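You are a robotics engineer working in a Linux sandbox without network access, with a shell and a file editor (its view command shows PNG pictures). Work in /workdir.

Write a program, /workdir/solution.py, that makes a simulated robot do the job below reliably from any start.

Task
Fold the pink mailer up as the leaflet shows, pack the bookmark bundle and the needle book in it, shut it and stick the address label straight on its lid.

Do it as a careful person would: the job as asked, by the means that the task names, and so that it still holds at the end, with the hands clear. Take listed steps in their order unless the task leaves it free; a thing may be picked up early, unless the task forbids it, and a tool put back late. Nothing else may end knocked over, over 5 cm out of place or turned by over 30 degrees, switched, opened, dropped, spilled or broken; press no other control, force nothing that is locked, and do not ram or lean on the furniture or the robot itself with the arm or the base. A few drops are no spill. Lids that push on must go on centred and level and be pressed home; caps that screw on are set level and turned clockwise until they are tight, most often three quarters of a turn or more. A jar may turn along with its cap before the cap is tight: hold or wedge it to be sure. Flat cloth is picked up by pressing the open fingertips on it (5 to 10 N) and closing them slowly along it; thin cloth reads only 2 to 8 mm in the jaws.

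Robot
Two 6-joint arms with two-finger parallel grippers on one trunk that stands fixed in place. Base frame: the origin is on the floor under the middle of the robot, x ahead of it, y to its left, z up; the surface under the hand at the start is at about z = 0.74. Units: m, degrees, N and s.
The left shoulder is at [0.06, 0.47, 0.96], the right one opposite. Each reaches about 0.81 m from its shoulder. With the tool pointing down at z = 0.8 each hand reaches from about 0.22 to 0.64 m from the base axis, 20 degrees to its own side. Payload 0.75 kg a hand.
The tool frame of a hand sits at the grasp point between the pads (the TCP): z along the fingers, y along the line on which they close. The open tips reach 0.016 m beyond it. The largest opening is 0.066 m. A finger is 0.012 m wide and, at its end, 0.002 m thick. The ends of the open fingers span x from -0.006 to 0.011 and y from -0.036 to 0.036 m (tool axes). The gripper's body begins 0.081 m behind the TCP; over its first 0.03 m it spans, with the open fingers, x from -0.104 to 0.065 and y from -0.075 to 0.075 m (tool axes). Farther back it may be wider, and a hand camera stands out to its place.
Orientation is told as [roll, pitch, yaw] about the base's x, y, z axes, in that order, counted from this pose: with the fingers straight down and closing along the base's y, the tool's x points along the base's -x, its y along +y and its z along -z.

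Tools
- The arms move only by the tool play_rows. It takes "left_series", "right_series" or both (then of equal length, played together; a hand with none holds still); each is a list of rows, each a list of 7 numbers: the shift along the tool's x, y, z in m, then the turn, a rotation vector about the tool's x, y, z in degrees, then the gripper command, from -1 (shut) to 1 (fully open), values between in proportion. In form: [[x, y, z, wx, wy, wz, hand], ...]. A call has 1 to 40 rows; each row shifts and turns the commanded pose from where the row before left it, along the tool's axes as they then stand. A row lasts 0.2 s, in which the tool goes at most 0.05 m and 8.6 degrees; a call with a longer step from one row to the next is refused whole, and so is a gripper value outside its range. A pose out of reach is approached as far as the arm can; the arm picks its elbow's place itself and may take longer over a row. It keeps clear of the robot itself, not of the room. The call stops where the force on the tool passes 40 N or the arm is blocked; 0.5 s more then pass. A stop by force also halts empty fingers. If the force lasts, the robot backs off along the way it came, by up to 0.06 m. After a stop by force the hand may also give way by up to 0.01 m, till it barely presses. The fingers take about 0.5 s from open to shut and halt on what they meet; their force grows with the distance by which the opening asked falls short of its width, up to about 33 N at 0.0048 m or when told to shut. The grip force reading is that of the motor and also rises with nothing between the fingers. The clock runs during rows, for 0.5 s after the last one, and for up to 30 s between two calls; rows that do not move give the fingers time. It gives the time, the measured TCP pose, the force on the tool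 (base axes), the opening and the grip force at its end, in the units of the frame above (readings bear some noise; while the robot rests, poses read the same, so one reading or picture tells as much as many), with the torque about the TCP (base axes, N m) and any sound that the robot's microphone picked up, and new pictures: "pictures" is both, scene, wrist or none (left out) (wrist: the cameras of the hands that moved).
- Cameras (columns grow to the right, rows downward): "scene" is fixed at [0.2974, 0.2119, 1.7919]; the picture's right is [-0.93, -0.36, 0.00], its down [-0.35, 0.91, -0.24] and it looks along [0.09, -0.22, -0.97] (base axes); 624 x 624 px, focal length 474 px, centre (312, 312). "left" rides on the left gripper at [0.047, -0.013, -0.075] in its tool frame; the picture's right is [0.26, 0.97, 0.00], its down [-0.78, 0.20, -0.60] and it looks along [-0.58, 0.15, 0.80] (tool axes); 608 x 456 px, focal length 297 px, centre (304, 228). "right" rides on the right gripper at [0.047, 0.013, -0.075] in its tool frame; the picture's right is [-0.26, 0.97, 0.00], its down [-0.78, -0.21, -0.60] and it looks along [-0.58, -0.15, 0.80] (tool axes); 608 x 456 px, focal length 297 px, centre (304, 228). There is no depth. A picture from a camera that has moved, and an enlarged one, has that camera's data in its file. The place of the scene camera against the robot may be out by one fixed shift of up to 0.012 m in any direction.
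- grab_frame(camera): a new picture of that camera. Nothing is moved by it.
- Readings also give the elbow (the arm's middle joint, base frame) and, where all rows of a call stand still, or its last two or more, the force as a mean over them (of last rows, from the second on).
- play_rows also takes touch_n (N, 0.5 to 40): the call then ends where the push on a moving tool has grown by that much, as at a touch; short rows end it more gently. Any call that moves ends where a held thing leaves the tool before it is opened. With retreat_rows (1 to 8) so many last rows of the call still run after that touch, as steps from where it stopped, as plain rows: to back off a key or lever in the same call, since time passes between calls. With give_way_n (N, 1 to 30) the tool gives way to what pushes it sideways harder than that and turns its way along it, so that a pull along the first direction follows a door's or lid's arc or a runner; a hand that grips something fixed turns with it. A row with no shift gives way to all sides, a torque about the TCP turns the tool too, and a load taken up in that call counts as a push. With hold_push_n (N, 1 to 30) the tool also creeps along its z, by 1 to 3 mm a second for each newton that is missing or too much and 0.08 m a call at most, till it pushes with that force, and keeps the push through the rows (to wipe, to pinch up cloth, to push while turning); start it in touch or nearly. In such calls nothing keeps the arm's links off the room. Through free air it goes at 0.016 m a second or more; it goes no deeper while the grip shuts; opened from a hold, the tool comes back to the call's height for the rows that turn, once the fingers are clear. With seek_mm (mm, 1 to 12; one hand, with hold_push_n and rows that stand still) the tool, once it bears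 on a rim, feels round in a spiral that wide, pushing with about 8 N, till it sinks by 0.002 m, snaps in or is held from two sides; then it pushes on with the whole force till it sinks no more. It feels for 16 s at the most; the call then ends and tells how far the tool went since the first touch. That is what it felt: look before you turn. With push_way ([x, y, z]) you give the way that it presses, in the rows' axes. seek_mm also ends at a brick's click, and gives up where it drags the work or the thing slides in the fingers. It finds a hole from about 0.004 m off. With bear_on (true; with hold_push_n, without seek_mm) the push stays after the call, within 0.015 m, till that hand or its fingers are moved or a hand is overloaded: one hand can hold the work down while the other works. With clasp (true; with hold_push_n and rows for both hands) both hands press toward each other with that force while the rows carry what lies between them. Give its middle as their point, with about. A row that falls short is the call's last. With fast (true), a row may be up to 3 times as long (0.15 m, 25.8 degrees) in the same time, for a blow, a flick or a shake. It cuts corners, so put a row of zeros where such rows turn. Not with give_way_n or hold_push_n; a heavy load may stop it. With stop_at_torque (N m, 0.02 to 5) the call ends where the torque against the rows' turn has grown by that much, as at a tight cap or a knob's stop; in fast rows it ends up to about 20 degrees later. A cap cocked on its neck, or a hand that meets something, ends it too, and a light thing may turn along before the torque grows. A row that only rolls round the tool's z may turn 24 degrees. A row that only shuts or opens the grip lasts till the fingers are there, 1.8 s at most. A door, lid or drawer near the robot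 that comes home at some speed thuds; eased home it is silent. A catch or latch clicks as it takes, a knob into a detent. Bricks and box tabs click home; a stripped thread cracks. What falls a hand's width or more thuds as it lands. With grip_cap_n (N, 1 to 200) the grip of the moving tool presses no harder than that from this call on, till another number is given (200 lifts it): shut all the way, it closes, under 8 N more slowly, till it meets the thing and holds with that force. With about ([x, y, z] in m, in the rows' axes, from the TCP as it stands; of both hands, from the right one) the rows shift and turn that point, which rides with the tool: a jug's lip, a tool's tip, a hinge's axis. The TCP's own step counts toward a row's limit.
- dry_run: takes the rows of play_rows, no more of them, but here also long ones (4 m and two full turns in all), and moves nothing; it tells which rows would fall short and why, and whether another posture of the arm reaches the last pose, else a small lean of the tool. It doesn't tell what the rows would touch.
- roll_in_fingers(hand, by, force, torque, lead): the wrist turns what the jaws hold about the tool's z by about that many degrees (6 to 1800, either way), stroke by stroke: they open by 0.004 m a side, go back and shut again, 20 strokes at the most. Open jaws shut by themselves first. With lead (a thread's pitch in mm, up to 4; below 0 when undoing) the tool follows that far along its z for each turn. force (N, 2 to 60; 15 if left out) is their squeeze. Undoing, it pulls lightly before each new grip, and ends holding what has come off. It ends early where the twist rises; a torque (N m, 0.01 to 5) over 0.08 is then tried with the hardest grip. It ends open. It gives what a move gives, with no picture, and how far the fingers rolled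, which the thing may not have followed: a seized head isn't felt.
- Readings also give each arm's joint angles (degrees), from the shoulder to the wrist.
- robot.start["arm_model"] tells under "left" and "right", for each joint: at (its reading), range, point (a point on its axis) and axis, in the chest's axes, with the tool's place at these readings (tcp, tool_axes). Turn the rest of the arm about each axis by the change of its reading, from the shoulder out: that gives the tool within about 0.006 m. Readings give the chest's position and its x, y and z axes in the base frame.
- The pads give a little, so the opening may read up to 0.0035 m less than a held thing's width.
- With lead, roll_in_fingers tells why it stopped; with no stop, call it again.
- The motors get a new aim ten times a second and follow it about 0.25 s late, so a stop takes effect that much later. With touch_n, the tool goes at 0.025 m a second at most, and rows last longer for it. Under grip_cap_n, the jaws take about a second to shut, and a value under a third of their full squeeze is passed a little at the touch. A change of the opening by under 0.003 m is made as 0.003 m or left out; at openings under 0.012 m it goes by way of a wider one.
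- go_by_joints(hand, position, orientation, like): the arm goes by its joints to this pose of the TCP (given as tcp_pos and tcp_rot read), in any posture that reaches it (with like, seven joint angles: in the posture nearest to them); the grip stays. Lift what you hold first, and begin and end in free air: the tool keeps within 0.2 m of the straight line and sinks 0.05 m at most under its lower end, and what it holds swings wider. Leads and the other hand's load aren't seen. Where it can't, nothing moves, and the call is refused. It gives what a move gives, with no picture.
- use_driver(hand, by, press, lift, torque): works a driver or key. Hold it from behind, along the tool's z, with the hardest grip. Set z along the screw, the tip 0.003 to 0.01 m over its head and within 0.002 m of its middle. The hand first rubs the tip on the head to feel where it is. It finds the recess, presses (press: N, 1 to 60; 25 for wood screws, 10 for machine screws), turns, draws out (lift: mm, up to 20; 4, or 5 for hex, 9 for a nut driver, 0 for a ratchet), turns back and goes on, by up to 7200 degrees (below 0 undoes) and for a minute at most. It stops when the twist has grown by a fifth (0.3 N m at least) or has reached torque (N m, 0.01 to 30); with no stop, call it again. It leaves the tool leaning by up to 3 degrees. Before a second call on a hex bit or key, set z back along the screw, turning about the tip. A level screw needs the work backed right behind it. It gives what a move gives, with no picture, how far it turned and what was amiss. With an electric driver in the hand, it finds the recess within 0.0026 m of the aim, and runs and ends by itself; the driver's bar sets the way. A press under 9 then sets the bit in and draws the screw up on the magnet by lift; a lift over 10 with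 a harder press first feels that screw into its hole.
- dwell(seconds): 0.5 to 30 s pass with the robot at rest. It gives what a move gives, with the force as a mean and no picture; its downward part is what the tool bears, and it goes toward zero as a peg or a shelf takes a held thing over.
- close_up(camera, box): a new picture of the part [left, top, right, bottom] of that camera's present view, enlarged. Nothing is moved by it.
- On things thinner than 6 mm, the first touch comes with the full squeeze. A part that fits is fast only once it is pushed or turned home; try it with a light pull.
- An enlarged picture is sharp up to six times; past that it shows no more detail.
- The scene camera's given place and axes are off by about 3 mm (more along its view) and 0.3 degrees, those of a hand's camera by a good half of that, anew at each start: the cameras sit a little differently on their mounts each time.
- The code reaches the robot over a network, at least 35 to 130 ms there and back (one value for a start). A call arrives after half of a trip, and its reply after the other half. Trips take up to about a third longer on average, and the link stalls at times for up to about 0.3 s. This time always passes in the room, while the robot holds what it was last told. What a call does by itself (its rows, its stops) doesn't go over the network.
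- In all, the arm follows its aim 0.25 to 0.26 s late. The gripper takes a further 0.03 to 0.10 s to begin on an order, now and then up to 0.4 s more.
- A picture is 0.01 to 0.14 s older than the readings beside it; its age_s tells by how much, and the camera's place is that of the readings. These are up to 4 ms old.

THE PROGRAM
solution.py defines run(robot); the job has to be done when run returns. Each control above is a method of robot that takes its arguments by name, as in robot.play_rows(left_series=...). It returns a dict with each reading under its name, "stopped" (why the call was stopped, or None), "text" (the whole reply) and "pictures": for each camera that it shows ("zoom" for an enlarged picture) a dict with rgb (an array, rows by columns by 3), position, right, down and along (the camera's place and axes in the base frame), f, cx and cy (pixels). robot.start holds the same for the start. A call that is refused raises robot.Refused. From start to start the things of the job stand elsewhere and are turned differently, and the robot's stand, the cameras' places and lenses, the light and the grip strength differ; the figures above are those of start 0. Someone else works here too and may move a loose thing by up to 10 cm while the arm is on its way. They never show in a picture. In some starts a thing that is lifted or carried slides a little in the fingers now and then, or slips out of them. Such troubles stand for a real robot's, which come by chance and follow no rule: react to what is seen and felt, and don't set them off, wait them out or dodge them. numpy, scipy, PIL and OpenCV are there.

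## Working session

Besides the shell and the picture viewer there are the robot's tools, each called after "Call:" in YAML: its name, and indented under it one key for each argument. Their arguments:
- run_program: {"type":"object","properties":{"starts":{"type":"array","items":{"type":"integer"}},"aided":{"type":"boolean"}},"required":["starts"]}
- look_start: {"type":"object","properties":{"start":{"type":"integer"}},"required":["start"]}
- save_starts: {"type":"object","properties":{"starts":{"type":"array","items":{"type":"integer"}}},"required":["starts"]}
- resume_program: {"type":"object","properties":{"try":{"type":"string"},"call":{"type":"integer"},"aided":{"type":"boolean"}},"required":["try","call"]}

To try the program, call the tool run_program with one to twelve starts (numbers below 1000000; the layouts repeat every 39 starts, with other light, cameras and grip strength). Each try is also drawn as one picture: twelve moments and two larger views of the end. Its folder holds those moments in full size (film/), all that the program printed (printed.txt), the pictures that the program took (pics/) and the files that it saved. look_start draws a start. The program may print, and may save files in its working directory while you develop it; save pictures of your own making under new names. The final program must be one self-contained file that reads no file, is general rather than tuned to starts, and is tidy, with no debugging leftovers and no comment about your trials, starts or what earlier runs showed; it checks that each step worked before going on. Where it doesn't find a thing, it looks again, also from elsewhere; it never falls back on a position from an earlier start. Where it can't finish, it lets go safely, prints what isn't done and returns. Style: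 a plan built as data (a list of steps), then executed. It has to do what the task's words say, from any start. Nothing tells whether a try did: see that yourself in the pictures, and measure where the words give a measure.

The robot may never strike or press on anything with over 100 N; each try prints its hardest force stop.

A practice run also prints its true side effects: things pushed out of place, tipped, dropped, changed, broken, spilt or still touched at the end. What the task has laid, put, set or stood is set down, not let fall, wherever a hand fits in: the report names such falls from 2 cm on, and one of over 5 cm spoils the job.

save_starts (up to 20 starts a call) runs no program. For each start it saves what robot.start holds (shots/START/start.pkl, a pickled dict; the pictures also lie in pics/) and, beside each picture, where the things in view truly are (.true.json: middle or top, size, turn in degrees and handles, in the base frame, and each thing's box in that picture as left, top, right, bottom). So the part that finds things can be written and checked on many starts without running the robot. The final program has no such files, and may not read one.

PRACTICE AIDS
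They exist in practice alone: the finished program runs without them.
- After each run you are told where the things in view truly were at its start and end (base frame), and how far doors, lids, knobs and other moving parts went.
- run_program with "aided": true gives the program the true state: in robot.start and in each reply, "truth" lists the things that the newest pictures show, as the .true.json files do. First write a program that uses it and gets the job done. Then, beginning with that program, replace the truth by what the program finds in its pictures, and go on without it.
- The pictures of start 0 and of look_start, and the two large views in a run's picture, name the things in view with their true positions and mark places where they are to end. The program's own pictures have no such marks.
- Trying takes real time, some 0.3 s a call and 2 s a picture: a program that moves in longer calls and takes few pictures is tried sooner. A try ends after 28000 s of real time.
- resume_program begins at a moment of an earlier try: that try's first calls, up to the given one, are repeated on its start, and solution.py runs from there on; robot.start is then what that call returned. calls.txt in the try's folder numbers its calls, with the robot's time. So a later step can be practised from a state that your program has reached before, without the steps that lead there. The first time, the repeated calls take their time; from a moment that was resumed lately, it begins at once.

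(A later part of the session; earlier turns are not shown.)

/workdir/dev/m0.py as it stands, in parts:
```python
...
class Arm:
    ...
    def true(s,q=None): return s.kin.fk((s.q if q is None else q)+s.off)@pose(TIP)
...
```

```bash
cd /workdir; cat dev/v1.py dev/d1.py dev/s1.py dev/t1.py
```

```text
# ---------------------------------------------------------------- the mailer
TABLE=740; THICK=2.8
def mirrored(half): return half+[(-x,y) for x,y in half[::-1]]
EAR=[(87.4,54.5),(130.5,54.5),(134.6,58.8),(134.6,92.3),(109.5,106.7),(87.4,108.2)]
# name: parent, point on the crease, way from the crease into the panel, outline
PANELS={'base':(None,None,None,mirrored([(90.8,-51.5),(90.8,51.5)])),
 'front':('base',(0,-51.5),(0,-1),mirrored([(0.01,-99.3),(5.5,-100.8),(9.5,-104.8),(11,-110.3),(88,-110.3),(88,-51.5)])),
 'back':('base',(0,51.5),(0,1),mirrored([(88,51.5),(88,110.5)])),
 'lid':('back',(0,110.5),(0,1),mirrored([(80,110.5),(80,209.9)])),
 'tuck':('lid',(0,209.9),(0,1),mirrored([(74.8,209.9),(74.8,241),(73,248.8),(68.2,255.8),(61.2,260.3),(53,262)]))}
for side,sg in(('R',1),('L',-1)):
    for name,parent,x,poly in[('front ear','front',87.4,[(x,-y) for x,y in EAR[::-1]]),('back ear','back',87.4,EAR),
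      ('outer','base',90.8,[(90.8,-53),(149.8,-53),(149.8,53),(90.8,53)]),('top',side+' outer',149.8,[(149.8,-48.7),(156.6,-48.7),(156.6,48.7),(149.8,48.7)]),
      ('inner',side+' top',156.6,[(156.6,-48.4),(213.3,-45.6),(213.3,-10),(216.2,-8),(216.2,8),(213.3,10),(213.3,45.6),(156.6,48.4)]),
      ('wing','lid',79.5,[(79.5,112),(86.5,113.7),(94.7,117),(102.7,122.2),(112.7,131.6),(120.6,141.6),(129.1,155),(129.1,185.5),(79.5,203)])]:
        PANELS[side+' '+name]=(parent,(sg*x,0),(sg,0),[(sg*a,b) for a,b in poly][::sg])
def folded(name,folds):
    """takes points of the flat blank to where they are with these crease angles"""
    parent,p,d,_=PANELS[name]
    if parent is None: return np.eye(4)
    C=shift(*p,THICK/2)
    return folded(parent,folds)@C@pose(R=rv(folds.get(name,0)*np.array([d[1],-d[0],0])))@inv(C)
HALF=[(0,-99.3),(5.5,-100.8),(9.5,-104.8),(11,-110.3),(88,-110.3),(88,-108.2),(109.5,-106.7),(134.6,-92.3),(134.6,-58.8),(130.5,-54.5),(130.5,-53),(150.3,-53),(150.3,-48.7),(213.3,-45.6),(213.3,-10),(216.2,-8),(216.2,8),(213.3,10),(213.3,45.6),(150.3,48.7),(150.3,53),(130.5,53),(130.5,54.5),(134.6,58.8),(134.6,92.3),(109.5,106.7),(88,108.2),(88,110.8),(86.5,113.7),(94.7,117),(102.7,122.2),(112.7,131.6),(120.6,141.6),(129.1,155),(129.1,185.5),(80,203),(80,210),(74.8,210),(74.8,241),(73,248.8),(68.2,255.8),(61.2,260.3),(53,262)]
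OUT=np.array(mirrored(HALF)[:-1]); SLOT=np.array([(82,-10.7),(82,10.7),(86.3,10.7),(86.3,-10.7)])
def cam_pose(c): return pose(np.array(c['position'])*1000,ortho(np.c_[c['right'],c['down'],c['along']]))
def project(c,T,P):
    d=(P-T[:3,3])@T[:3,:3]; return d[...,:2]/np.maximum(d[...,2:],1)*c['f']+[c['cx']-.5,c['cy']-.5]
def samples(poly,step=1):
    P=[];D=[]; poly=np.array(poly,float)
    for a,b in zip(poly,np.roll(poly,-1,0)):
        l=np.linalg.norm(b-a); n=max(1,int(l/step)); t=(np.arange(n)+.5)/n
        P.append(a+np.outer(t,b-a)); D.append(np.tile((b-a)/l,(n,1)))
    return np.vstack(P),np.vstack(D)
def edge_points(rgb):
    im=cv2.GaussianBlur(rgb.astype('f4'),(0,0),1.0); F=im[...,0]-im[...,1]; S=im.sum(2)+30; H=F/S
    gx=cv2.Sobel(F,cv2.CV_32F,1,0)/8; gy=cv2.Sobel(F,cv2.CV_32F,0,1)/8; g=np.hypot(gx,gy)
    v,u=np.nonzero(g>6); n=-np.c_[gx[v,u],gy[v,u]]/g[v,u][:,None]; p=np.c_[u,v].astype(float)
    get=lambda I,q: map_coordinates(I,[q[:,1],q[:,0]],order=1,mode='nearest')
    a,b,c=get(g,p-n),g[v,u],get(g,p+n); k=(b>=a)&(b>c)
    p=p+n*(0.5*(a-c)/np.minimum(a-2*b+c,-1e-6))[:,None]
    k&=(get(H,p-3*n)>0.04)&(get(H,p+3.5*n)<-0.04)&(get(S,p-3*n)>250)
    return p[k],n[k]
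def fit_flat(c,T0,M):
    p,n=edge_points(c['rgb'])
    P,D=map(np.vstack,zip(*[samples(x) for x in (OUT,SLOT,(SLOT*[-1,1])[::-1])]))
    P=at(M,np.c_[P,0*P[:,0]+2.6]); D=np.c_[D,0*D[:,0]]@M[:3,:3].T
    x=np.zeros(6); mk=lambda x:T0@twist(x)
    for s in [25,25,20,15,10,8,6,4,3,2,1.5,1,1,.7,.7,.7]:
        T=mk(x); u=project(c,T,P); t=project(c,T,P+.1*D)-u; t/=np.linalg.norm(t,axis=1)[:,None]+1e-12; N=np.c_[-t[:,1],t[:,0]]
        W=3*s+4
        d,j=cKDTree(np.c_[u,N*W]).query(np.c_[p,n*W])
        res=lambda x:((project(c,mk(x),P[j])-p)*N[j]).sum(1)
        r=res(x); w=1/(1+(r/s)**2)**2*(d<4*s+3)
        J=np.stack([(res(x+1e-3*e)-r)/1e-3 for e in np.eye(6)],1)
        pr=np.diag(1/np.array([10]*3+[4]*3)**2)*(5*s)**2
        x=x-np.linalg.solve(J.T@(w[:,None]*J)+pr,J.T@(w*r)+pr@x)
    return mk(x),w.mean(),np.linalg.inv(J.T@(w[:,None]*J)+1e-6*np.eye(6))
# ---------------------------------------------------------------- dev helpers
NAMES={'front':'front wall','back':'back wall','lid':'lid','tuck':'tuck flap'}
for s_,n_ in(('R','right'),('L','left')):
    for a_,b_ in(('front ear','front ear'),('back ear','back ear'),('outer','outer wall'),('top','wall top'),('inner','inner wall'),('wing','lid wing')): NAMES[s_+' '+a_]=n_+' '+b_
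def mailer_truth(tr):
    m={x['name']:x for x in tr}['pink mailer']; return shift(m['centre'][0]*1000,m['centre'][1]*1000,TABLE)@Rz(m['yaw'])
def calibrate(rig,M):
    if FAKE: return M
    views=[]
    for (X,Y,Z,tilt,yaw,pit) in [(130,20,120,10,0,0),(110,-30,110,35,10,25),(120,60,130,25,70,10),(140,0,100,20,-35,20)]:
        r=rig.move(**{h:[Swing(pose(at(M,(-sg*X,Y,Z)),(Rx(-sg*tilt)@Ry(pit)@Rz(-sg*yaw))[:3,:3]@DOWN))] for h,sg in zip(HANDS,(1,-1))},hold=3,opt=dict(pictures='wrist'))
        for h in HANDS:
            c=r['pictures'][h]; T,w,cov=fit_flat(c,cam_pose(c),M)
            if w>.4: views.append((h,rig.arm[h].q.copy(),inv(read_pose(r,h))@cam_pose(c),T,cov))
            else: print('bad view',h,w)
    def err(x,v):
        h,q,C,T,cov=v; y=x[:12] if h=='left' else x[12:24]
        D=inv(fk(h,q+y[:6])@C@twist(y[6:]))@M@shift(x[24],x[25],0)@Rz(x[26])@inv(M)@T
        return np.r_[D[:3,3],logR(D[:3,:3])]
    W=[np.linalg.cholesky(np.linalg.inv(v[4]+np.diag([.5]*3+[.09]*3)**2)).T for v in views]
    sig=np.r_[np.tile([.4,.4,.5,1,1,4,1.5,1.5,1.5,.17,.17,.17],2),.5,.5,.35]
    x=least_squares(lambda x:np.r_[np.concatenate([w@err(x,v) for w,v in zip(W,views)]),x/sig],np.zeros(27),x_scale=sig).x
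    for h,y in zip(HANDS,(x[:12],x[12:24])): rig.arm[h].off=y[:6]; rig.arm[h].mount=twist(y[6:])
    return M@shift(x[24],x[25],0)@Rz(x[26])
def snap(rig,M,name,c=(0,20,30),w=150):
    if FAKE: return
    cam=rig.scene; p=at(M,c); T=cam_pose(cam); u=project(cam,T,p); k=w*cam['f']/at(inv(T),p)[2]
    r=rig.call('close_up',camera='scene',box=[int(np.clip(v,0,624)) for v in (u[0]-k,u[1]-k,u[0]+k,u[1]+k)])
    cv2.imwrite(f's{rig.n:03d}_{name}.png',r['pictures']['zoom']['rgb'][...,::-1])
def angles(rig,*names):
    if FAKE: return ''
    t={}
    for cam in('scene','left','right'):
        rig.call('grab_frame',camera=cam); t.update({x['name']:x for x in rig.truth})
        if names and all('pink mailer '+NAMES[n] in t for n in names): break
    rig.true={n:t['pink mailer '+v]['now'] for n,v in NAMES.items() if 'pink mailer '+v in t}; m=t.get('pink mailer',{})
    if m: rig.trueM=mailer_truth([m])
    ab=lambda n:''.join(w[0] for w in n.split()).upper() if ' ' in n else n
    return ' '.join(f"{ab(n)}={v:.0f}" for n,v in rig.true.items() if (n in names if names else abs(v)>1.5))+(f" @{(np.array(m['centre'])*1000).round().astype(int)}{m['yaw']:.0f}" if m else '')
def mark(rig,name,**k):
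    pickle.dump(dict(rig={n:v for n,v in rig.__dict__.items() if n not in('robot','arm','last')},arm={h:a.__dict__ for h,a in rig.arm.items()},**k),open(('tmp/' if FAKE else '')+name+'.pkl','wb')); FAKE or print('mark',name,rig.n)
def resume(robot,path):
    d=pickle.load(open('/workdir/runs/'+path+'.pkl','rb'))
    rig=Rig.__new__(Rig); rig.__dict__.update(d['rig']); rig.robot=robot; rig.last=robot.start; rig.arm={}
    for h in HANDS: a=rig.arm[h]=Arm.__new__(Arm); a.__dict__.update(d['arm'][h])
    if FAKE:
        robot.rig=rig; robot.folds=dict(rig.folds); robot.M=rig.M; robot.play_rows(left_series=0,right_series=0)
    return rig,d
def true_M(rig):
    if not FAKE:
        angles(rig,'back'); D=inv(rig.M)@rig.trueM; return D[:2,3].round(),round(atan2d(D[1,0],D[0,0]))
def things_from(truth):
    o={}
    for t in truth:
        c=np.array(t.get('centre',t.get('top',[0,0,0])))*1000; T=shift(c[0],c[1],TABLE)@Rz(t.get('yaw',0))
        if t['name']=='address label': o['feeder']=(T@shift(0,36,38),np.array([60,71,38]))
        if t['name']=='white order tray': o['tray']=(T@shift(0,0,10),np.array([85,115,11]))
    return o
def heard(r): return [l[:120] for l in r['text'].split('\n') if l and not re.match(r'(time_s|left|right|chest)',l)]
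def peek(rig,cam,p,w,name):
    if FAKE: return
    c=rig.call('grab_frame',camera=cam)['pictures'][cam]; T=cam_pose(c)
    if cam!='scene': a=rig.arm[cam]; T=fk(cam,a.q+a.off)@inv(fk(cam,a.q))@T@a.mount
    u=project(c,T,p); k=w*c['f']/at(inv(T),p)[2]; H,W=c['rgb'].shape[:2]
    box=[int(np.clip(v,0,m)) for v,m in zip((u[0]-k,u[1]-k,u[0]+k,u[1]+k),(W,H,W,H))]
    if box[2]-box[0]<10 or box[3]-box[1]<10: return cv2.imwrite(f's{rig.n:03d}_{name}.png',c['rgb'][...,::-1])
    r=rig.call('close_up',camera=cam,box=box); cv2.imwrite(f's{rig.n:03d}_{name}.png',r['pictures']['zoom']['rgb'][...,::-1])
# ---------------------------------------------------------------- room for the hands
def box_points(x,y,z):
    return np.array(np.meshgrid(*[np.linspace(a,b,int((b-a)/15)+2) for a,b in(x,y,z)])).reshape(3,-1).T
HULL=np.vstack([box_points((-32,20),(-77,77),(-117,-88)),box_points((20,62),(-30,30),(-108,-83)),box_points((-122,-60),(-27,27),(-155,-110)),box_points((-33,33),(-33,33),(-235,-117))])
PLATFORM=(shift(-130,0,825),np.array([300,700,40]))
def box_distance(T,half,P):
    d=np.abs(at(inv(T),P))-half; return (np.linalg.norm(np.maximum(d,0),axis=1)+np.minimum(d.max(1),0)).min()
def ease(rig,h,poses):
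    """how well a hand can go through these poses, and the way its wrist has to bend for that"""
    path=[between(A,B,t) for A,B in zip(poses,poses[1:]) for t in(0,.25,.5,.75)]+poses[-1:]
    qs=[ik(h,T@inv(TIP)) for T in path]
    if not all(qs): return -99,0
    q=np.array(qs)-rig.arm[h].off
    free=np.min([np.minimum(q-LIMITS[:,0],LIMITS[:,1]-q).min(2),np.abs(q[...,4])-10,(q[...,2]-25)/2],0).min(0)
    free[np.abs(np.diff(q,axis=0,prepend=q[:1])).max((0,2))>90]=-50
    P=np.vstack([at(T,HULL) for T in path[::2]])
    return min(2*free.max(),*[box_distance(*b,P) for b in(PLATFORM,*rig.things.values())]),(1,-1)[free.argmax()]
def choose(rig,h,options,poses,enough=16):
    """the first option that leaves enough room, else the best: its rating, itself and the wrist's bend"""
    best=(-999,None,0)
    for o in options:
        score,bend=ease(rig,h,poses(o))
        if score>=enough: return enough,o,bend
        if score>best[0]: best=score,o,bend
    return best
# ---------------------------------------------------------------- folding
SIDE={'left':-1,'right':1}; OTHER={'left':'right','right':'left'}
EX,EY,EZ=np.eye(3)
def posed(F,sg,p,z,y,big,off=0):
    m=np.array([sg,1,1]); return F@hand(m*p,m*z,m*y,m*big,off)
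def stand(M,sg,p,tilt,az,roll):
    """shut fingers on p, leaning toward az (0: their own side, 90: the lid), the big camera turned by roll from the upper side toward the lid"""
    z=lean(tilt,az); top=np.array([-cd(tilt)*cd(az),-cd(tilt)*sd(az),sd(tilt)]); big=cd(roll)*top+sd(roll)*np.array([-sd(az),cd(az),0])
    T=posed(M,sg,np.array(p,float),z,np.cross(z,big),big)
    return up(T,np.abs(T[2,:2])@[5.8,2.2])
def up(T,dz): return shift(0,0,dz)@T
def back(T,d): return T@shift(0,0,-d)
def moment(length,angle): return .08*length*min(angle,.45*angle+4.4)
def press(rig,h,T,force=25,bend=0):
    """shut fingers come down on the card at T and stay there"""
    travel(rig,h,up(T,40),bend,0,[up(T,8)],speed=100); rig.settle(h)
    rig.move(**{h:[T,Push(0,0,-force)]},speed=20,free=False)
def let_up(rig,h,*then):
    rig.move(**{h:[Push(0,0,0),back(rig.arm[h].goal(),25),*then]},speed=100,free=False)
def pry_pose(M,sg,edge,out,span,big,side,t,w):
    T=posed(M,sg,np.array([*edge,2.6])-span*out,(sd(t)*out-cd(t)*EZ)*cd(side)+sd(side)*big,cd(t)*out+sd(t)*EZ,big,-w/2)
    return T@shift(-5.8*np.sign(side),0,0)
def pry(rig,h,name,P,span,grip,angle,bend):
    """one fingertip stands beside the crease, the other takes the cut edge and lifts it"""
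    a=rig.arm[h]; w=min(66,span+9)
    travel(rig,h,up(P(-2,w),40),bend,w,[up(P(-2,w),8)],speed=100); rig.settle(h)
    rig.move(**{h:[P(-2,w),Push(0,0,-2*grip-4)]},speed=20,free=False); rig.held={h:span}; e=(inv(P(-2,w))@a.tip())[:3,3].round(1)
    rig.move(**{h:[To(P(-2,span+1),None,0),Grip(0,8)]},free=False,opt=dict(grip_cap_n=grip)); w0=a.opening
    if w0<span-7 and not FAKE: raise Trouble('pry missed %s %s'%(w0,e))
    a.qd=a.solve(P(-2,w0),a.qd); rig.folds[name]=angle
    rig.move(**{h:[P(angle,w0)]},turn=15,free=False,hold=2); w1=a.opening; x=angles(rig,name); rig.held={}; rig.folds[name]=.55*(angle-8)
    rig.move(**{h:[Grip(66),Push(0,0,0),up(P(angle,w0),40)]},free=False,opt=dict(grip_cap_n=200))
    print('pry',name,e,round(w0,1),round(w1,1),x,angles(rig,name))
def wall_pose(M,sg,wall,angle,X,r,Z,slope,phi,w):
    """the pad that lies behind a wall: its tip at X, r from the crease and Z into the card"""
    v=EY*(1 if wall=='back' else -1); F=M@folded(wall,{wall:angle})
    z=-cd(slope)*(cd(phi)*EX+sd(phi)*v)-sd(slope)*EZ
    return posed(F,sg,X*EX+(51.5+r)*v+Z*EZ,z,EZ,v-.3*EX,-w/2)
def lag(a,n):
    """the push along n that the arm lacks to be where it should"""
    J=n@jacobian(a.h,a.q+a.off,a.tip()[:3,3]); return n@(a.goal()-a.tip())[:3,3]/np.radians(J@(J/STIFF))
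def swing_wall(rig,h,wall,keys,down=0,rest=None,across=0):
    a=rig.arm[h]; v=1 if wall=='back' else -1
    for k in keys:
        R=(rig.M@folded(wall,{wall:k[0]}))[:3,:3]; rig.folds[wall]=k[0]; rig.tag='%s%d'%(wall,k[0])
        need=(moment(176,k[0])+np.interp(k[0],[122,138,158],[0,200,500] if wall=='back' else [0,0,300]) if rest is None else 14*(k[0]-rest))/k[2]
        rig.move(**{h:[To(wall_pose(rig.M,SIDE[h],wall,*k),R@[-SIDE[h]*across*need*sd(k[0])**2,-v*down,need+a.extra+1e-3],None if a.width<=0 else k[-1])]},speed=40,turn=15,free=False)
        a.extra=np.clip(a.extra+.8*lag(a,R[:,2]),-3,8)
        k[0]%2 or print(k[0],round(a.extra,1),angles(rig,wall,'back','lid','LR'[h=='right']+' '+wall+' ear'),(rig.M[:3,:3].T@a.force()).round(),round(a.opening,1))
LIFT=[(0,135,116,2,42,-12,66),(0,118,116,2,42,-12,66),(2,68,110,3,36,-10,66),(15,68,100,-3,26,-4,66),(30,72,82,0,12,8,66),(45,72,66,0,4,20,50),(60,72,53,0,0,28,20)]
STANDS=[((10,-5,3),35,-30,0),((10,-5,3),45,-20,0),((15,0,3),25,15,-30),((0,12,3),15,-15,30),((0,24,3),25,-30,30),((0,24,3),15,-60,0)]
def pinched(angle,slope=0,phi=28): return angle,72,53,0,slope,phi,2.8
def park(rig,h):
    travel(rig,h,stand(shift(300,0,TABLE)@Rz(-90),SIDE[h],(400,0,170),5,30,90),1)
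def raise_back(rig,goal):
    M=rig.M; plans=[]
    for h in HANDS:
        sg=SIDE[h]; prying=lambda side:lambda t,w:pry_pose(M,sg,(129.1,168),EX,56,EY,side,t,w)
        p=choose(rig,h,(0,15,25,35),lambda side:[up(prying(side)(0,60),70),prying(side)(0,60),prying(side)(26,55)])
        l=choose(rig,h,[0],lambda _:[wall_pose(M,sg,'back',*k) for k in LIFT]+[wall_pose(goal,sg,'back',*pinched(t)) for t in(60,100,135)])
        s=choose(rig,OTHER[h],[(k,((0,-10,3),35,-75,roll)) for k in STANDS for roll in(110,-90)],lambda k:[up(stand(M,-sg,*k[0]),70),stand(M,-sg,*k[0]),stand(goal,-sg,*k[1])])
        plans.append((min(p[0],l[0],s[0])-p[1]/20,h,p,l,s))
    score,h,p,l,s=max(plans,key=lambda x:x[0]); o=OTHER[h]; sg=SIDE[h]; a=rig.arm[h]; print(round(score),h,*[(round(x[0]),*x[1:]) for x in(p,l,s)])
    rig.tag='park'; park(rig,o)
    rig.tag='pry'; pry(rig,h,'LR'[h=='right']+' wing',lambda t,w:pry_pose(M,sg,(129.1,168),EX,56,EY,p[1],t,w),56,6,24,p[2])
    T=wall_pose(M,sg,'back',*LIFT[0])
    rig.tag='near'; travel(rig,h,up(T,60),l[2])
    rig.tag='hold'; press(rig,o,stand(M,-sg,*s[1][0]),18,s[2]); print('moved',true_M(rig),at(inv(M),rig.arm[o].tip()[:3,3]).round(1))
    rig.tag='under'; rig.move(**{h:[up(T,6)]}); rig.settle(h); a.extra=0; a.width=66; mark(rig,'under')
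    swing_wall(rig,h,'back',LIFT)
    if not FAKE and rig.true['back']<40: return
    rig.held={h:2.8}; rig.folds['LR'[h=='right']+' wing']=0
    rig.move(**{h:[To(wall_pose(M,sg,'back',*pinched(60)),None,4),Grip(0,5)]},speed=10,free=False); mark(rig,'pinched',h=h)
    return h,s[1][1]
def slide(rig,h,k,goal):
    M=rig.M; o=OTHER[h]; sg=SIDE[h]; a,b=rig.arm[h],rig.arm[o]
    rig.tag='slide'; rig.M=goal
    ends={h:To(goal@inv(M)@a.goal(),goal[:3,:3]@M[:3,:3].T@a.F),o:To(stand(goal,-sg,*k),(0,0,-12))}
    rig.move(**{o:[Push(0,0,-12)]},free=False); rig.together(ends,30); rig.move(**{o:[Push(0,0,-27)]},free=False)
    rig.move(**{h:[Grip(20)]},free=False); rig.held={}
    print('slid',true_M(rig),(inv(goal)@a.tip()@inv(wall_pose(np.eye(4),sg,'back',*pinched(60))))[:3,3].round(),at(inv(goal),b.tip()[:3,3]).round(1))
    if not FAKE: rig.M=rig.trueM
OVER=[(61,72,50,0,0,25,20),(80,72,50,0,0,25,20),(101,72,50,0,-8,25,24),(119,72,50,0,-16,25,28),(130,72,50,0,-24,20,28),(141,72,50,0,-34,15,28),(150,72,50,0,-44,10,28),(157,72,50,0,-49,5,28),(158,72,50,0,-49,5,28)]
def overfold_back(rig,h):
    sg=SIDE[h]; a=rig.arm[h]; a.extra=0
    swing_wall(rig,h,'back',OVER,3); rig.call('dwell',seconds=30); a.extra=0
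    swing_wall(rig,h,'back',[(125,72,50,0,-22,20,34),(91,72,50,0,-8,25,38)],0,88)
    rig.tag='out'; T=wall_pose(rig.M,sg,'back',86,72,50,-22,-8,25,44); rig.move(**{h:[To(T,(0,0,0),44),back(T,100)]},free=False); print(angles(rig)); mark(rig,'backdone',h=h)
# ---------------------------------------------------------------- free travel
def shell(x,y,z,step=14):
    g=[np.linspace(a,b,int((b-a)/step)+2) for a,b in(x,y,z)]; P=np.array(np.meshgrid(*g)).reshape(3,-1).T
    return P[np.any([(P[:,i]==g[i][0])|(P[:,i]==g[i][-1]) for i in range(3)],0)]
FINGER=np.array([(x,y,-d) for d in(0,10,22,36,53,70,85) for x in np.linspace(np.interp(d,[0,75],[-5.8,-32]),np.interp(d,[0,55,70],[5.8,16,26]),2+d//30) for y in(0,np.interp(d,[0,53,70],[2.2,24,26]))])
BODY=np.vstack([shell((-32,20),(-77,77),(-117,-88)),shell((20,62),(-30,30),(-108,-83)),shell((-122,-60),(-27,27),(-155,-110)),shell((-30,26),(-28,28),(-235,-117),20)])
FOREARM=shell((-25,25),(-25,25),(-300,10),25)
def arm_points(h,q,width):
    L=links(h,q); F=FINGER+[0,max(width,0)/2,0]
    return np.vstack([at(L[5]@TIP,np.vstack([F,F*[1,-1,1],BODY])),at(L[3],FOREARM)])
def inside(poly,P):
    return np.array([cv2.pointPolygonTest(np.array(poly,'f4'),tuple(map(float,p)),False)>=0 for p in P])
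def fill(poly,step=8):
    lo,hi=np.min(poly,0),np.max(poly,0); P=np.mgrid[lo[0]:hi[0]:step,lo[1]:hi[1]:step].reshape(2,-1).T
    P=np.vstack([P[inside(poly,P)],samples(poly,step)[0]]); return np.c_[P,np.full(len(P),THICK/2)]
CARD={n:fill(p[3]) for n,p in PANELS.items()}
LEAFLET=np.array([-sd(60),0,cd(60)]),np.array([575,0,TABLE])
def room_test(rig,h):
    """a function that tells how far an arm posture keeps from everything"""
    b=rig.arm[OTHER[h]]; boxes=[PLATFORM,*rig.things.values()]
    card=cKDTree(np.vstack([at(rig.M@folded(n,rig.folds),P) for n,P in CARD.items()])); other=cKDTree(arm_points(b.h,b.qd+b.off,b.width))
    def room(q,width):
        P=arm_points(h,q,width)
        return min(card.query(P,distance_upper_bound=40)[0].min(),other.query(P,distance_upper_bound=60)[0].min()-15,P[:,2].min()-TABLE,((P-LEAFLET[1])@LEAFLET[0]).min(),*[box_distance(*x,P[:-len(FOREARM)] if x is PLATFORM else P) for x in boxes])
    return room
def travel(rig,h,T,bend=0,width=None,then=(),**how):
    """takes a free hand to T by the first way that keeps clear of everything"""
    a=rig.arm[h]; room=room_test(rig,h); A=a.goal(); out=-SIDE[h]; width=a.width if width is None else width; wide=max(width,a.width)
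    q0,q1=a.qd,a.solve(T,np.array([0,0,0,0,bend*90,0]),(0,0,0,1,abs(bend)*100,.3)) if bend else a.solve(T,a.qd)
    def near(T,q):
        yield []
        for S in(up(T,60),back(T,60),shift(0,60*out,70)@T,shift(-50,40*out,80)@T,up(back(T,70),80),shift(-30,130*out,130)@T):
            try: v=a.solve(S,q)
            except OutOfReach: continue
            if np.abs(v-q).max()<60: yield [v]
    def aside(q): return np.r_[-8*out,-5,100,q[3:]]
    routes=[[*u,*v,q1] for u in near(A,q0) for v in near(T,q1)]
    routes+=[[*u,aside((u or [q0])[0]),aside((v or [q1])[0]),*v,q1] for u in near(A,q0) for v in near(T,q1)]
    routes.sort(key=lambda r:np.abs(np.diff([q0,*r],axis=0)*[2,2,2,1,1,.5]).max(1).sum()+10*len(r))
    ends=[(a.tip(q)[:3,3],room(q+a.off,wide)-3) for q in(q0,q1)]; best=(-999,None); legs={}
    def leg(p,q):
        key=p.tobytes()+q.tobytes()
        if key not in legs:
            legs[key]=min(room(x+a.off,wide)-min(25,*[r+.2*np.linalg.norm(a.tip(x)[:3,3]-e) for e,r in ends]) for x in a.swing(p,q))
        return legs[key]
    for r in routes:
        margin=np.inf
        for p,q in zip([q0,*r],r):
            margin=min(margin,leg(p,q))
            if margin<=best[0]: break
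        else: best=margin,r
        if best[0]>=0: break
    if best[0]<0: print('tight way',h,getattr(rig,'tag',''),round(best[0]))
    return rig.move(**{h:[Grip(width,1),*[Joints(q) for q in best[1]],*then]},**how)
```

```bash
cd /workdir; cat dev/s2.py dev/s3.py dev/s4.py; for e in 23 26 27 28 29 30 33; do echo "# e$e"; cat dev/e$e.py; done
```

```text
def relocate(rig):
    if not FAKE: angles(rig,'back'); rig.M=rig.trueM
FRONT=[(0,150,26,5,42,-15,66),(1,124,26,4,42,-15,66),(0,105,44,5,42,-15,66),(26,104,46,15,34,-8,66),(10,104,46,-3,38,-15,66),(10,72,46,-3,36,-15,66),(30,68,50,0,22,0,66),(45,62,51,0,10,20,50),(61,60,51,0,2,30,28),(77,60,51,0,0,32,22),(92,60,51,0,-4,32,22)]
def over(t): return t,np.interp(t,[45,75],[58,48]),52,0,np.interp(t,[45,60,90,139,154],[10,2,-8,-31,-44]),np.interp(t,[45,60],[22,30]),np.interp(t,[45,60,90,130],[50,28,28,31])
def hold(rig,h,k,force,bend):
    press(rig,h,stand(rig.M,SIDE[h],*k),force,bend); relocate(rig); print('holder',at(inv(rig.M),rig.arm[h].tip()[:3,3]).round(1))
def front_wall(rig,h):
    o=OTHER[h]; sg=SIDE[h]; a=rig.arm[h]; M=rig.M; n='LR'[h=='right']
    rig.tag='off'; let_up(rig,o); park(rig,o); relocate(rig); M=rig.M
    rig.tag='pry'; pry(rig,h,n+' front ear',lambda t,w:pry_pose(M,sg,(134.6,-77),EX,53,EY,0,t,w),53,6,28,1); relocate(rig); M=rig.M
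    rig.tag='near'; travel(rig,h,shift(0,-30*sg,60)@wall_pose(M,sg,'front',*FRONT[0]),-1); hold(rig,o,((30,0,3),20,-25,-120),25,1)
    rig.move(**{h:[up(wall_pose(rig.M,sg,'front',*FRONT[0]),4)]}); rig.settle(h); a.extra=0; mark(rig,'under')
    swing_wall(rig,h,'front',FRONT); a.extra=0; rig.folds[n+' front ear']=5
    rig.move(**{h:[To(wall_pose(rig.M,sg,'front',*FRONT[-3]),(0,0,0),28),To(wall_pose(rig.M,sg,'front',*FRONT[-4])@shift(0,0,0),None,50),wall_pose(rig.M,sg,'front',38,62,51,0,16,15,50)]},free=False); rig.folds['front']=46; print(angles(rig)); mark(rig,'lifted')
    rig.tag='hop'; let_up(rig,o); hold(rig,o,((72,21,3),45,0,100),26,1)
    swing_wall(rig,h,'front',[over(t) for t in(51,63,77,91,105,118,131,141,150,154,154)],4,None,.6); mark(rig,'f150')
def front_end(rig,h,goal):
    o=OTHER[h]; sg=SIDE[h]; a=rig.arm[h]
    rig.call('dwell',seconds=30); a.extra=0
    swing_wall(rig,h,'front',[over(125),over(91)],0,88); relocate(rig)
    K=lambda M,Z,w:wall_pose(M,sg,'front',87,48,50,Z,0,30,w)
    rig.move(**{h:[To(K(rig.M,-8,19),(0,0,0),19)]},free=False); rig.tag='off'; let_up(rig,o,up(rig.arm[o].goal(),70))
    rig.held={h:2.8}; rig.move(**{h:[To(K(rig.M,0,2.8),None,3),Grip(0,4)]},speed=20,free=False); rig.M=goal
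    rig.tag='square'; rig.move(**{h:[K(goal,0,2.8)]},speed=30,turn=10,free=False,hold=2); rig.held={}
    rig.move(**{h:[Grip(30),back(K(goal,0,2.8),60)]},free=False); print(angles(rig)); mark(rig,'frontdone')
EARS=[(155,-32,14),(116,-32,14),(120,6,26),(110,26,34),(92,32,38),(76,31,37),(72,34,30),(65,28,24),(61,17,13)]
def ear_pose(M,sg,wall,angle,X,Z,w): return wall_pose(M,sg,wall,angle,X,28,Z-w,0,32,w)
def hook_pose(M,sg,X,Z,slope):
    """the lower pad's tip at X, Z; the fingers point inward and down by slope"""
    return posed(M,sg,np.array([X,0,Z]),-cd(slope)*EX-sd(slope)*EZ,sd(slope)*EX-cd(slope)*EZ,EY,33)
def roll_pose(M,sg,X,Z,slope,w):
    """the inner pad's tip at X, Z"""
    return posed(M,sg,np.array([X,-3,Z]),-cd(slope)*EX-sd(slope)*EZ,sd(slope)*EX-cd(slope)*EZ,-EY,-w/2)
HOOK=[(223,4,57),(204,4,55),(189,14,46),(177,38,35),(151,69,28),(122,87,28),(92,92,28),(130,83,28),(165,60,30),(215,62,34)]
ROLL=[(205,68,84,66),(170,76,80,66),(135,90,74,66),(100,88,72,66),(80,84,72,66),(67,72,72,62),(61,56,72,52),(53,44,76,54),(62,39,84,42),(70,36,94,33),(73,34,101,29)]
def err(rig,h): a=rig.arm[h]; return (rig.M[:3,:3].T@(a.tip()-a.goal())[:3,3]).round().astype(int)
def fold_ear(rig,h,wall):
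    sg=SIDE[h]; n='LR'[h=='right']+' '+wall+' ear'; a=rig.arm[h]; P=lambda k:ear_pose(rig.M,sg,wall,rig.folds[wall],*k); rig.tag=n
    _,bend=ease(rig,h,[P(k) for k in EARS]); travel(rig,h,P(EARS[0]),bend,14); rig.settle(h)
    rig.move(**{h:[To(P(k),None,k[2]) for k in EARS[1:6]]},speed=50,free=False); rig.folds[n]=90; print(angles(rig,n,wall),err(rig,h))
    rig.move(**{h:[To(P(k),None,k[2]) for k in EARS[6:8]]},speed=30,free=False); rig.folds[n]=135; print(angles(rig,n,wall),err(rig,h))
    rig.folds[n]=160; rig.move(**{h:[To(P(EARS[8]),None,EARS[8][2])]},speed=15,free=False,hold=3); print(angles(rig,n,wall),err(rig,h),round(a.opening,1)); rig.call('dwell',seconds=5)
    rig.folds[n]=88; rig.move(**{h:[To(P((72,40,36)),None,36),To(P((80,46,43)),None,43),To(P((92,50,50)),None,50),P((110,46,50)),P((140,40,50))]},speed=40,free=False); print(angles(rig))
def learn(rig):
    if not FAKE: angles(rig); rig.folds.update(rig.true); rig.M=rig.trueM
def pry_side(rig,h):
    rig.tag='pry'; pry(rig,h,'LR'[h=='right']+' inner',lambda t,w:pry_pose(rig.M,SIDE[h],(213.3,-22),EX,58,-EY,0,t,w),58,11,29,0); relocate(rig)
def raise_side(rig,h):
    sg=SIDE[h]; n='LR'[h=='right']+' '; a=rig.arm[h]; A=lambda:angles(rig,n+'outer',n+'top',n+'inner','front','back')
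    P=lambda k:hook_pose(rig.M,sg,*k); _,bend=ease(rig,h,[P(k) for k in HOOK])
    rig.tag='hook'; travel(rig,h,up(P(HOOK[0]),30),bend,66,[up(P(HOOK[0]),4)]); rig.settle(h)
    rig.move(**{h:[P(k) for k in HOOK[:7]]},speed=50,free=False); print(A(),err(rig,h))
    rig.move(**{h:[P(k) for k in HOOK[7:]]},speed=80,free=False); rig.folds.update({n+'outer':44,n+'top':4,n+'inner':14}); relocate(rig); mark(rig,'hooked'+n[0])
def roll_side(rig,h):
    sg=SIDE[h]; n='LR'[h=='right']+' '; a=rig.arm[h]; A=lambda:angles(rig,n+'outer',n+'top',n+'inner')
    P=lambda *k:roll_pose(rig.M,sg,*k); _,bend=ease(rig,h,[P(*k) for k in ROLL]); rig.tag='roll'; travel(rig,h,P(*ROLL[0]),bend,66); rig.settle(h)
    rig.folds.update({n+'outer':90,n+'top':10,n+'inner':23}); rig.move(**{h:[To(P(*k),None,k[3]) for k in ROLL[1:5]]},speed=50,free=False); print(A(),err(rig,h))
    rig.folds.update({n+'top':90,n+'inner':31,n+'front ear':90,n+'back ear':90})
    for k in ROLL[5:]: rig.move(**{h:[To(P(*k),None,k[3])]},speed=30,turn=20,free=False); print(k,A(),err(rig,h))
    rig.folds.update({n+'top':90,n+'inner':90}); rig.held={h:9.6}; rig.tag='lock'; mark(rig,'landed'+n[0])
    for k in((76,35,100,24),(80,36,94,16),(83,36,89,10),(83,39,86,10)):
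        r=rig.move(**{h:[To(P(*k),None,0),Grip(0,3)]},speed=10,turn=10,free=False,opt=dict(grip_cap_n=24)); print(A(),err(rig,h),round(a.opening,1),heard(r))
        if a.opening<10.5: break
    for k in((83,28,91,10),(83,20,92,10),(83,13,92,10)):
        r=rig.move(**{h:[P(*k)]},speed=15,free=False); print(A(),err(rig,h),round(a.opening,1),heard(r))
    rig.held={}
    rig.move(**{h:[Grip(24),P(84,75,90,10),To(P(85.5,69,90,0),None,0),Grip(0,2)]},free=False,opt=dict(grip_cap_n=200))
    r=rig.move(**{h:[P(85.5,62,90,0),Push(0,0,-32),Grip(0,2),Push(0,0,0),P(87.4,72,90,0)]},speed=15,free=False); print(A(),heard(r)); mark(rig,'locked'+n[0])
def side_grip(M,sg,tip=25,Y=-6):
    return posed(M,sg,np.array([87.4,Y,20]),sd(tip)*EY-cd(tip)*EZ,EX,-EY)
def hold_side(rig,h,down=10):
    P=side_grip(rig.M,SIDE[h]); rig.tag='holdside'
    rig.move(**{h:[Grip(30,2),back(P,62),P]},free=False); rig.held={h:9.6}; rig.move(**{h:[Grip(0,4),Push(0,0,-down)]},free=False)
def drag(rig,h,goal,down=22):
    a=rig.arm[h]; rig.tag='drag'; rig.move(**{h:[Push(0,0,-1)]},free=False); T=goal@inv(rig.M)@a.goal(); rig.M=goal
    rig.move(**{h:[T,Push(0,0,-down)]},speed=60,turn=15,free=False); print('dragged',true_M(rig)); relocate(rig)
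def lid_pose(M,sg,folds,X,Z,w,s=50,phi=35):
    """both pads lie along the lid, the front one's tip at X, s from the hinge and Z before the card"""
    return posed(M@folded('lid',folds),sg,np.array([X,110.5+s,Z-w]),-cd(phi)*EX-sd(phi)*EY,EZ,EY-.3*EX,-w/2)
def wing_pose(M,sg,folds,angle,r=20,phi=55):
    n='LR'[sg>0]+' wing'
    return posed(M@folded(n,{**folds,n:angle}),sg,np.array([79.5+r,160,THICK/2]),-sd(phi)*EX-cd(phi)*EY,EZ,EY)
def turn_wing(rig,h):
    sg=SIDE[h]; n='LR'[h=='right']+' wing'; a=rig.arm[h]; f=dict(rig.folds); P=lambda t:wing_pose(rig.M,sg,f,t); rig.tag=n+' turn'
    T=P(f[n]); _,bend=ease(rig,h,[back(T,55),T,P(50),P(100)]); travel(rig,h,back(T,55),bend,50,[T]); rig.held={h:2.8}
    rig.move(**{h:[Grip(0,5)]},free=False)
    for t in(40,70,90,108):
        rig.folds[n]=t; rig.move(**{h:[P(t)]},turn=20,free=False); t>80 and print(t,angles(rig,n,'lid'),err(rig,h),round(a.opening,1))
    rig.call('dwell',seconds=3); rig.folds[n]=54; rig.move(**{h:[P(80),P(56)]},free=False); rig.held={}
    rig.move(**{h:[Grip(30),back(P(56),55)]},free=False); print(angles(rig,n,'lid'))
WING=[(140,28,40,0),(106,28,40,0),(94,36,48,3),(79,38,48,7),(65,35,41,8),(55,28,30,5),(48,18,17,0),(45,11,9,0)]
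def fold_wing(rig,h):
    sg=SIDE[h]; n='LR'[h=='right']+' wing'; a=rig.arm[h]; f=dict(rig.folds); P=lambda k:lid_pose(rig.M,sg,f,*k[:3]); rig.tag=n
    _,bend=ease(rig,h,[P(k) for k in WING]); travel(rig,h,P(WING[0]),bend,40); rig.settle(h)
    for k,t in zip(WING[1:],(54,70,90,110,130,150,162)):
        rig.folds[n]=t; rig.move(**{h:[To(P(k),-sg*k[3]*rig.M[:3,0],k[2])]},speed=30,free=False); t>60 and print(k,angles(rig,n,'lid'),err(rig,h),round(a.opening,1))
    rig.call('dwell',seconds=10)
    rig.folds[n]=88; rig.move(**{h:[To(P((56,36,40)),None,40),To(P((70,48,54)),None,54),To(P((84,54,62)),None,62),P((102,54,62)),P((140,46,62))]},speed=40,free=False); print(angles(rig,n,'lid'))
def tuck_pose(M,sg,folds,angle,X=52,r=24,phi=25):
    return posed(M@folded('tuck',dict(folds,tuck=angle)),sg,np.array([X,209.9+r,THICK/2]),-cd(phi)*EX-sd(phi)*EY,EZ,EY)
def fold_tuck(rig,h):
    sg=SIDE[h]; a=rig.arm[h]; f=dict(rig.folds); P=lambda t:tuck_pose(rig.M,sg,f,t); rig.tag='tuck'
    T=P(f['tuck']); _,bend=ease(rig,h,[back(T,55),T,P(75),P(115)]); travel(rig,h,back(T,55),bend,50,[T]); rig.held={h:2.8}
    rig.move(**{h:[Grip(0,5)]},free=False); print(angles(rig,'tuck','lid'),err(rig,h),a.opening)
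    for t in(30,60,90,105,120):
        rig.folds['tuck']=t; rig.move(**{h:[P(t)]},turn=20,free=False); print(t,angles(rig,'tuck','lid'),err(rig,h),round(a.opening,1))
    rig.call('dwell',seconds=10); rig.folds['tuck']=65; rig.move(**{h:[P(90),P(68)]},free=False); rig.held={}
    rig.move(**{h:[Grip(30),back(P(68),60)]},free=False); print(angles(rig,'tuck','lid'))
def let_go(rig,h):
    a=rig.arm[h]; rig.move(**{h:[Push(0,0,0),Grip(28)]},free=False); rig.held={}; rig.move(**{h:[back(a.goal(),62)]},free=False)
def take_side(rig,h,down=22):
    travel(rig,h,back(side_grip(rig.M,SIDE[h]),62),1,30); hold_side(rig,h,down)
ITEMS={'bookmark bundle':(132,46,16),'needle book':(76,52,16)}
def item_truth(rig,name):
    if FAKE: t=rig.robot.start['truth']
    else:
        for cam in('scene','left'):
            rig.call('grab_frame',camera=cam); t=rig.truth
            if any(x['name']==name for x in t): break
    x={x['name']:x for x in t}[name]; return pose(np.array(x['centre'])*1000)@Rz(x['yaw'])
def pack(rig,h,name,floor):
    a=rig.arm[h]; size=ITEMS[name]; I=item_truth(rig,name); M=rig.M; rig.tag='pick'
    take=lambda s:I@hand((0,0,-4),-EZ,EY,s*EX)
    put=lambda s:M@shift(0,2,floor+8+5)@Rx(6)@hand((0,0,-4),-EZ,EY,s*EX)
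    _,s,bend=choose(rig,h,(1,-1),lambda s:[up(take(s),90),take(s)],40); T=take(s)
    travel(rig,h,up(T,50),bend,66,[up(T,22)]); rig.settle(h); rig.move(**{h:[T]},speed=30); rig.held={h:size[1]}
    rig.move(**{h:[Grip(0,6)]},free=False,opt=dict(grip_cap_n=25)); print(round(a.opening,1),(inv(T)@a.tip())[:3,3].round(1))
    rig.move(**{h:[up(T,95)]},speed=80); print(round(a.opening,1))
    _,s,_=choose(rig,h,(-1,1),lambda s:[a.goal(),shift(0,60,85)@put(s),put(s)],40); P=put(s); rig.tag='put'
    via=lambda *d:M@shift(*d)@inv(M)@P; rig.move(**{h:[Swing(via(-165,-45,78-floor)),via(-40,-40,74-floor),via(0,-16,70-floor)]},speed=80); rig.settle(h)
    rig.move(**{h:[via(0,-5,25),P]},speed=40,free=False); print(s,err(rig,h),at(inv(M),item_truth(rig,name)[:3,3]).round(1))
    rig.held={}; rig.move(**{h:[Grip(size[1]+5,4),via(0,-4,20),via(0,-22,75-floor)]},speed=40,free=False,opt=dict(grip_cap_n=200)); print(at(inv(M),item_truth(rig,name)[:3,3]).round(1),true_M(rig))
def on_lid(lid,tuck,name,d,X=2): return at(folded(name,dict(back=90,lid=lid,tuck=tuck)),(X,209.9+d,0))
def tip_pose(M,sg,p,slope,off,tilt=25):
    R=Rx(slope)[:3,:3]; return posed(M,sg,p+5.8*sd(tilt)*R[:,2],R@lean(tilt,0),R@EY,-EX,off)
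def straddle(M,sg,lid,tuck,slope=None,w=None):
    """one fingertip lies on the tuck flap, the other on the lid"""
    K=on_lid(lid,tuck,'tuck',38); d=on_lid(lid,tuck,'lid',-34)-K
    if slope is None: slope,w=atan2d(d[2],d[1]),np.linalg.norm(d)
    return To(tip_pose(M,sg,K,slope,-w/2),(0,0,-np.interp(lid,[0,50,70],[5,8,12])),w)
def shut(rig,h):
    sg=SIDE[h]; a=rig.arm[h]; M=rig.M; l0,t0=rig.folds['lid'],rig.folds['tuck']; P=lambda *k:straddle(M,sg,*k); rig.tag='shut'
    A=lambda:angles(rig,'lid','tuck'); T=P(l0,t0,0,58).T
    _,bend=ease(rig,h,[T,P(25,90).T,P(60,114).T]); travel(rig,h,M@shift(0,15,25)@inv(M)@T,bend,58,[T]); rig.settle(h)
    for k in((l0+3,t0+12,0,58),(-15,t0+22,0,58),(0,90,-6,58),(12,90,-12,58),(25,91),(35,95),(45,102),(52,109),(57,113),(63,113),(69,112)):
        rig.folds.update(lid=k[0],tuck=k[1]); rig.move(**{h:[P(*k)]},speed=30,turn=20,free=False); k[0]>10 and print(k,A(),err(rig,h),round(a.opening,1),round(a.width,1))
    Q=lambda l,w,slope:tip_pose(M,sg,on_lid(l,0,'lid',-31),slope,w/2)
    mark(rig,'tucked')
    for l,w,tip,F in((74,50,30,14),(80,56,18,17),(86,58,8,20),(91,58,3,24)):
        rig.folds.update(lid=l,tuck=180-l); r=rig.move(**{h:[To(Q(l,w,tip),-F*(M@Rx((l-90)*.5))[:3,2],w)]},speed=25,free=False,hold=1); print(l,A(),err(rig,h),heard(r))
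        if err(rig,h)[2]>10: break
    r=rig.move(**{h:[Push(0,0,0),up(a.goal(),50)]},free=False); print(angles(rig),heard(r))
def label_grip(L,pitch,swing,flip,depth=12,X=0):
    R=(Rx(-pitch)@Rz(swing))[:3,:3]; return L@hand((X,-35+depth,0),R@EY,R@EZ,R@EX*flip)
def label_truth(rig):
    if FAKE: return {x['name']:x for x in rig.robot.start['truth']}['address label']
    for cam in('scene','left','right'):
        rig.call('grab_frame',camera=cam); t={x['name']:x for x in rig.truth}
        if 'address label' in t: return t['address label']
def label_state(rig,F):
    t=label_truth(rig)
    return t and (at(inv(F),np.array(t['centre'])*1000).round().astype(int),round(wrap(t['yaw']-atan2d(F[1,0],F[0,0]))),t.get('tilt'),t.get('foot_top_z'))
# e23
def run(robot):
    rig,d=resume(robot,'031_start24/pinched'); h='left'; goal=shift(370,40,TABLE)@Rz(-90)
    slide(rig,h,((0,-18,3),38,-75,-90),goal); overfold_back(rig,h)
    rig.folds.update({'back':87,'lid':-31,'L back ear':-20,'R back ear':-20}); learn(rig)
    front_wall(rig,h); front_end(rig,h,goal); rig.folds.update({'front':87,'L front ear':-20,'R front ear':-20}); learn(rig)
    hold(rig,'right',((55,-4,3),32,-5,-140),25,1)
    fold_ear(rig,'left','front'); learn(rig); fold_ear(rig,'left','back'); learn(rig); mark(rig,'ears')
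    raise_side(rig,'left')
    rig.move(left=[Grip(40),up(rig.arm[h].goal(),70)],free=False); print(angles(rig))
# e26
def run(robot):
    rig,_=resume(robot,'056_start24/rollR'); G=lambda y:shift(370,y,TABLE)@Rz(-90)
    roll_side(rig,'right'); park(rig,'right'); drag(rig,'left',G(20)); learn(rig); mark(rig,'tray'); snap(rig,rig.M,'box')
# e27
def run(robot):
    rig,_=resume(robot,'057_start24/tray'); G=lambda x,y:shift(x,y,TABLE)@Rz(-90); rig.held={'left':9.6}
    rig.folds.update({'R outer':90,'R top':90,'R inner':90})
    drag(rig,'left',G(368,55)); learn(rig); fold_tuck(rig,'right'); learn(rig); mark(rig,'tuck'); fold_wing(rig,'right'); learn(rig); mark(rig,'wingR')
    let_go(rig,'left'); park(rig,'left'); take_side(rig,'right'); drag(rig,'right',G(368,20)); learn(rig); fold_wing(rig,'left'); let_go(rig,'right'); park(rig,'right'); park(rig,'left'); learn(rig); print(angles(rig)); mark(rig,'creased'); snap(rig,rig.M,'box',(0,30,70))
# e28
def run(robot):
    rig,_=resume(robot,'058_start24/tuck'); G=lambda x,y:shift(x,y,TABLE)@Rz(-90); rig.held={'left':9.6}
    drag(rig,'left',G(372,5)); learn(rig); turn_wing(rig,'right'); learn(rig); fold_wing(rig,'right'); learn(rig); mark(rig,'wingR')
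    let_go(rig,'left'); park(rig,'left'); take_side(rig,'right'); learn(rig); turn_wing(rig,'left'); learn(rig); fold_wing(rig,'left'); let_go(rig,'right'); park(rig,'right'); park(rig,'left'); learn(rig); print(angles(rig)); mark(rig,'creased'); snap(rig,rig.M,'box',(0,30,70))
# e29
def run(robot):
    rig,_=resume(robot,'059_start24/creased'); rig.held={}
    pack(rig,'left','bookmark bundle',3); learn(rig); pack(rig,'left','needle book',19); learn(rig); mark(rig,'packed'); peek(rig,'left',at(rig.M,(0,0,20)),120,'in')
    shut(rig,'left'); park(rig,'left'); mark(rig,'shut')
# e30
def run(robot):
    rig,_=resume(robot,'060_start24/packed'); rig.held={}; park(rig,'right')
    shut(rig,'left'); park(rig,'left'); mark(rig,'shut'); snap(rig,rig.M,'shut')
# e33
def run(robot):
    rig,_=resume(robot,'062_start24/shut'); rig.held={}; h='right'; a=rig.arm[h]; rig.things.pop('feeder')
    L=shift(429,-276,815.3)@Rz(-107)
    def S(n,pic=True):
        s=label_state(rig,L); print(n,s,round(a.opening,1),at(inv(L),a.tip()[:3,3]).round(),(L[:3,:3].T@a.force()).round(),heard(rig.last)); pic and snap(rig,L,n,(0,-10,10),70); return s
    P=lambda t,d,y=-11.5:L@shift(0,y,0)@Rx(-t)@hand((0,-d,0),EY,EZ,-EX)
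    T=P(35,11); by=lambda y,z:L@shift(0,y,z)@inv(L)@T
    travel(rig,h,by(-35,60),1,34,[by(-30,-4)]); rig.settle(h); rig.move(right=[by(0,-3)],speed=30); rig.held={h:1}; rig.move(right=[To(T,None,0),Grip(0,5)],free=False); S('shut',0); mark(rig,'pinch')
    for t,d,F in((50,11,3),(65,11,4),(80,11,4),(92,11,4),(92,16,4),(92,26,4),(92,45,4),(92,70,2)):
        rig.move(right=[To(P(t,d),-F*P(t,d)[:3,2])],speed=10,free=False,hold=5); s=S('t%d_%d'%(t,d),t>60)
        if s[2]>6 and .8165<s[3][0] and d<40: break
    peek(rig,h,a.tip()[:3,3],70,'w'); mark(rig,'peeled')
```

```bash
cd /workdir; ls runs | tail -12; ls runs/067_start24; cat runs/067_start24/printed.txt | head -40; python3 - <<'E'
import json,glob
f=sorted(glob.glob('shots/24/pics/*.true.json'))
for x in f:
    d=json.load(open(x))
    d=d if isinstance(d,list) else d.get('things',d)
    for t in d:
        if 'label' in t['name'] or 'feeder' in t['name']: print(x,t)
E
```

```text
056_start24
057_start24
058_start24
059_start24
060_start24
061_start24
062_start24
063_start24
064_start24
065_start24
066_start24
067_start24
calls.txt
film
film.png
peeled.pkl
pics
pinch.pkl
printed.txt
s531_t65_11.png
s534_t80_11.png
s537_t92_11.png
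s540_t92_16.png
s543_t92_26.png
s548_t92_45.png
s551_t92_70.png
s553_w.png
solution.py
shut (array([0, 0, 7]), 0, 0, [0.815, 0.829]) 0.3 [ -0. -20.   8.] [-2.  3. -2.] []
mark pinch 526
t50_11 (array([0, 0, 9]), 0, 0, [0.815, 0.833]) 0.3 [ -1. -18.  11.] [ 2. -4. -3.] []
t65_11 (array([ 0,  0, 11]), 0, 0, [0.815, 0.837]) 0.3 [ -1. -16.  14.] [ 0. -2. -3.] []
t80_11 (array([ 0,  0, 12]), 0, 0, [0.815, 0.839]) 0.3 [ -2. -12.  14.] [ 1. -2.  0.] []
t92_11 (array([ 0,  0, 12]), 0, 0, [0.815, 0.839]) 0.3 [-2. -9. 15.] [ 1. -1.  1.] []
t92_16 (array([ 0,  0, 12]), 0, 0, [0.815, 0.839]) 0.3 [-1. -9. 17.] [ 1. -2.  3.] []
t92_26 (array([ 0,  0, 12]), 0, 0, [0.815, 0.839]) 0.3 [  1. -10.  21.] [ 2. -3.  7.] []
STOP 544 stopped in row 5 (right hand): the held thing left the tool; the commanded pose 
t92_45 (array([0, 0, 0]), 0, 0, [0.815, 0.816]) 0.0 [ -1. -10.  44.] [-1.  1.  1.] []
t92_70 (array([0, 0, 0]), 0, 0, [0.815, 0.816]) 0.0 [-0. -9. 69.] [ 0. -0.  2.] []
mark peeled 553
shots/24/pics/000_left.true.json {'name': 'address label', 'centre': [0.429, -0.276, 0.815], 'size': [0.09, 0.07, 0.0], 'yaw': -107.0, 'tilt': 0, 'foot_top_z': [0.815, 0.816]}
shots/24/pics/000_right.true.json {'name': 'address label', 'centre': [0.429, -0.276, 0.815], 'size': [0.09, 0.07, 0.0], 'yaw': -107.0, 'tilt': 0, 'foot_top_z': [0.815, 0.816], 'box': [83, 289, 143, 334]}
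shots/24/pics/000_scene.true.json {'name': 'address label', 'centre': [0.429, -0.276, 0.815], 'size': [0.09, 0.07, 0.0], 'yaw': -107.0, 'tilt': 0, 'foot_top_z': [0.815, 0.816], 'box': [297, 456, 373, 530]}
```

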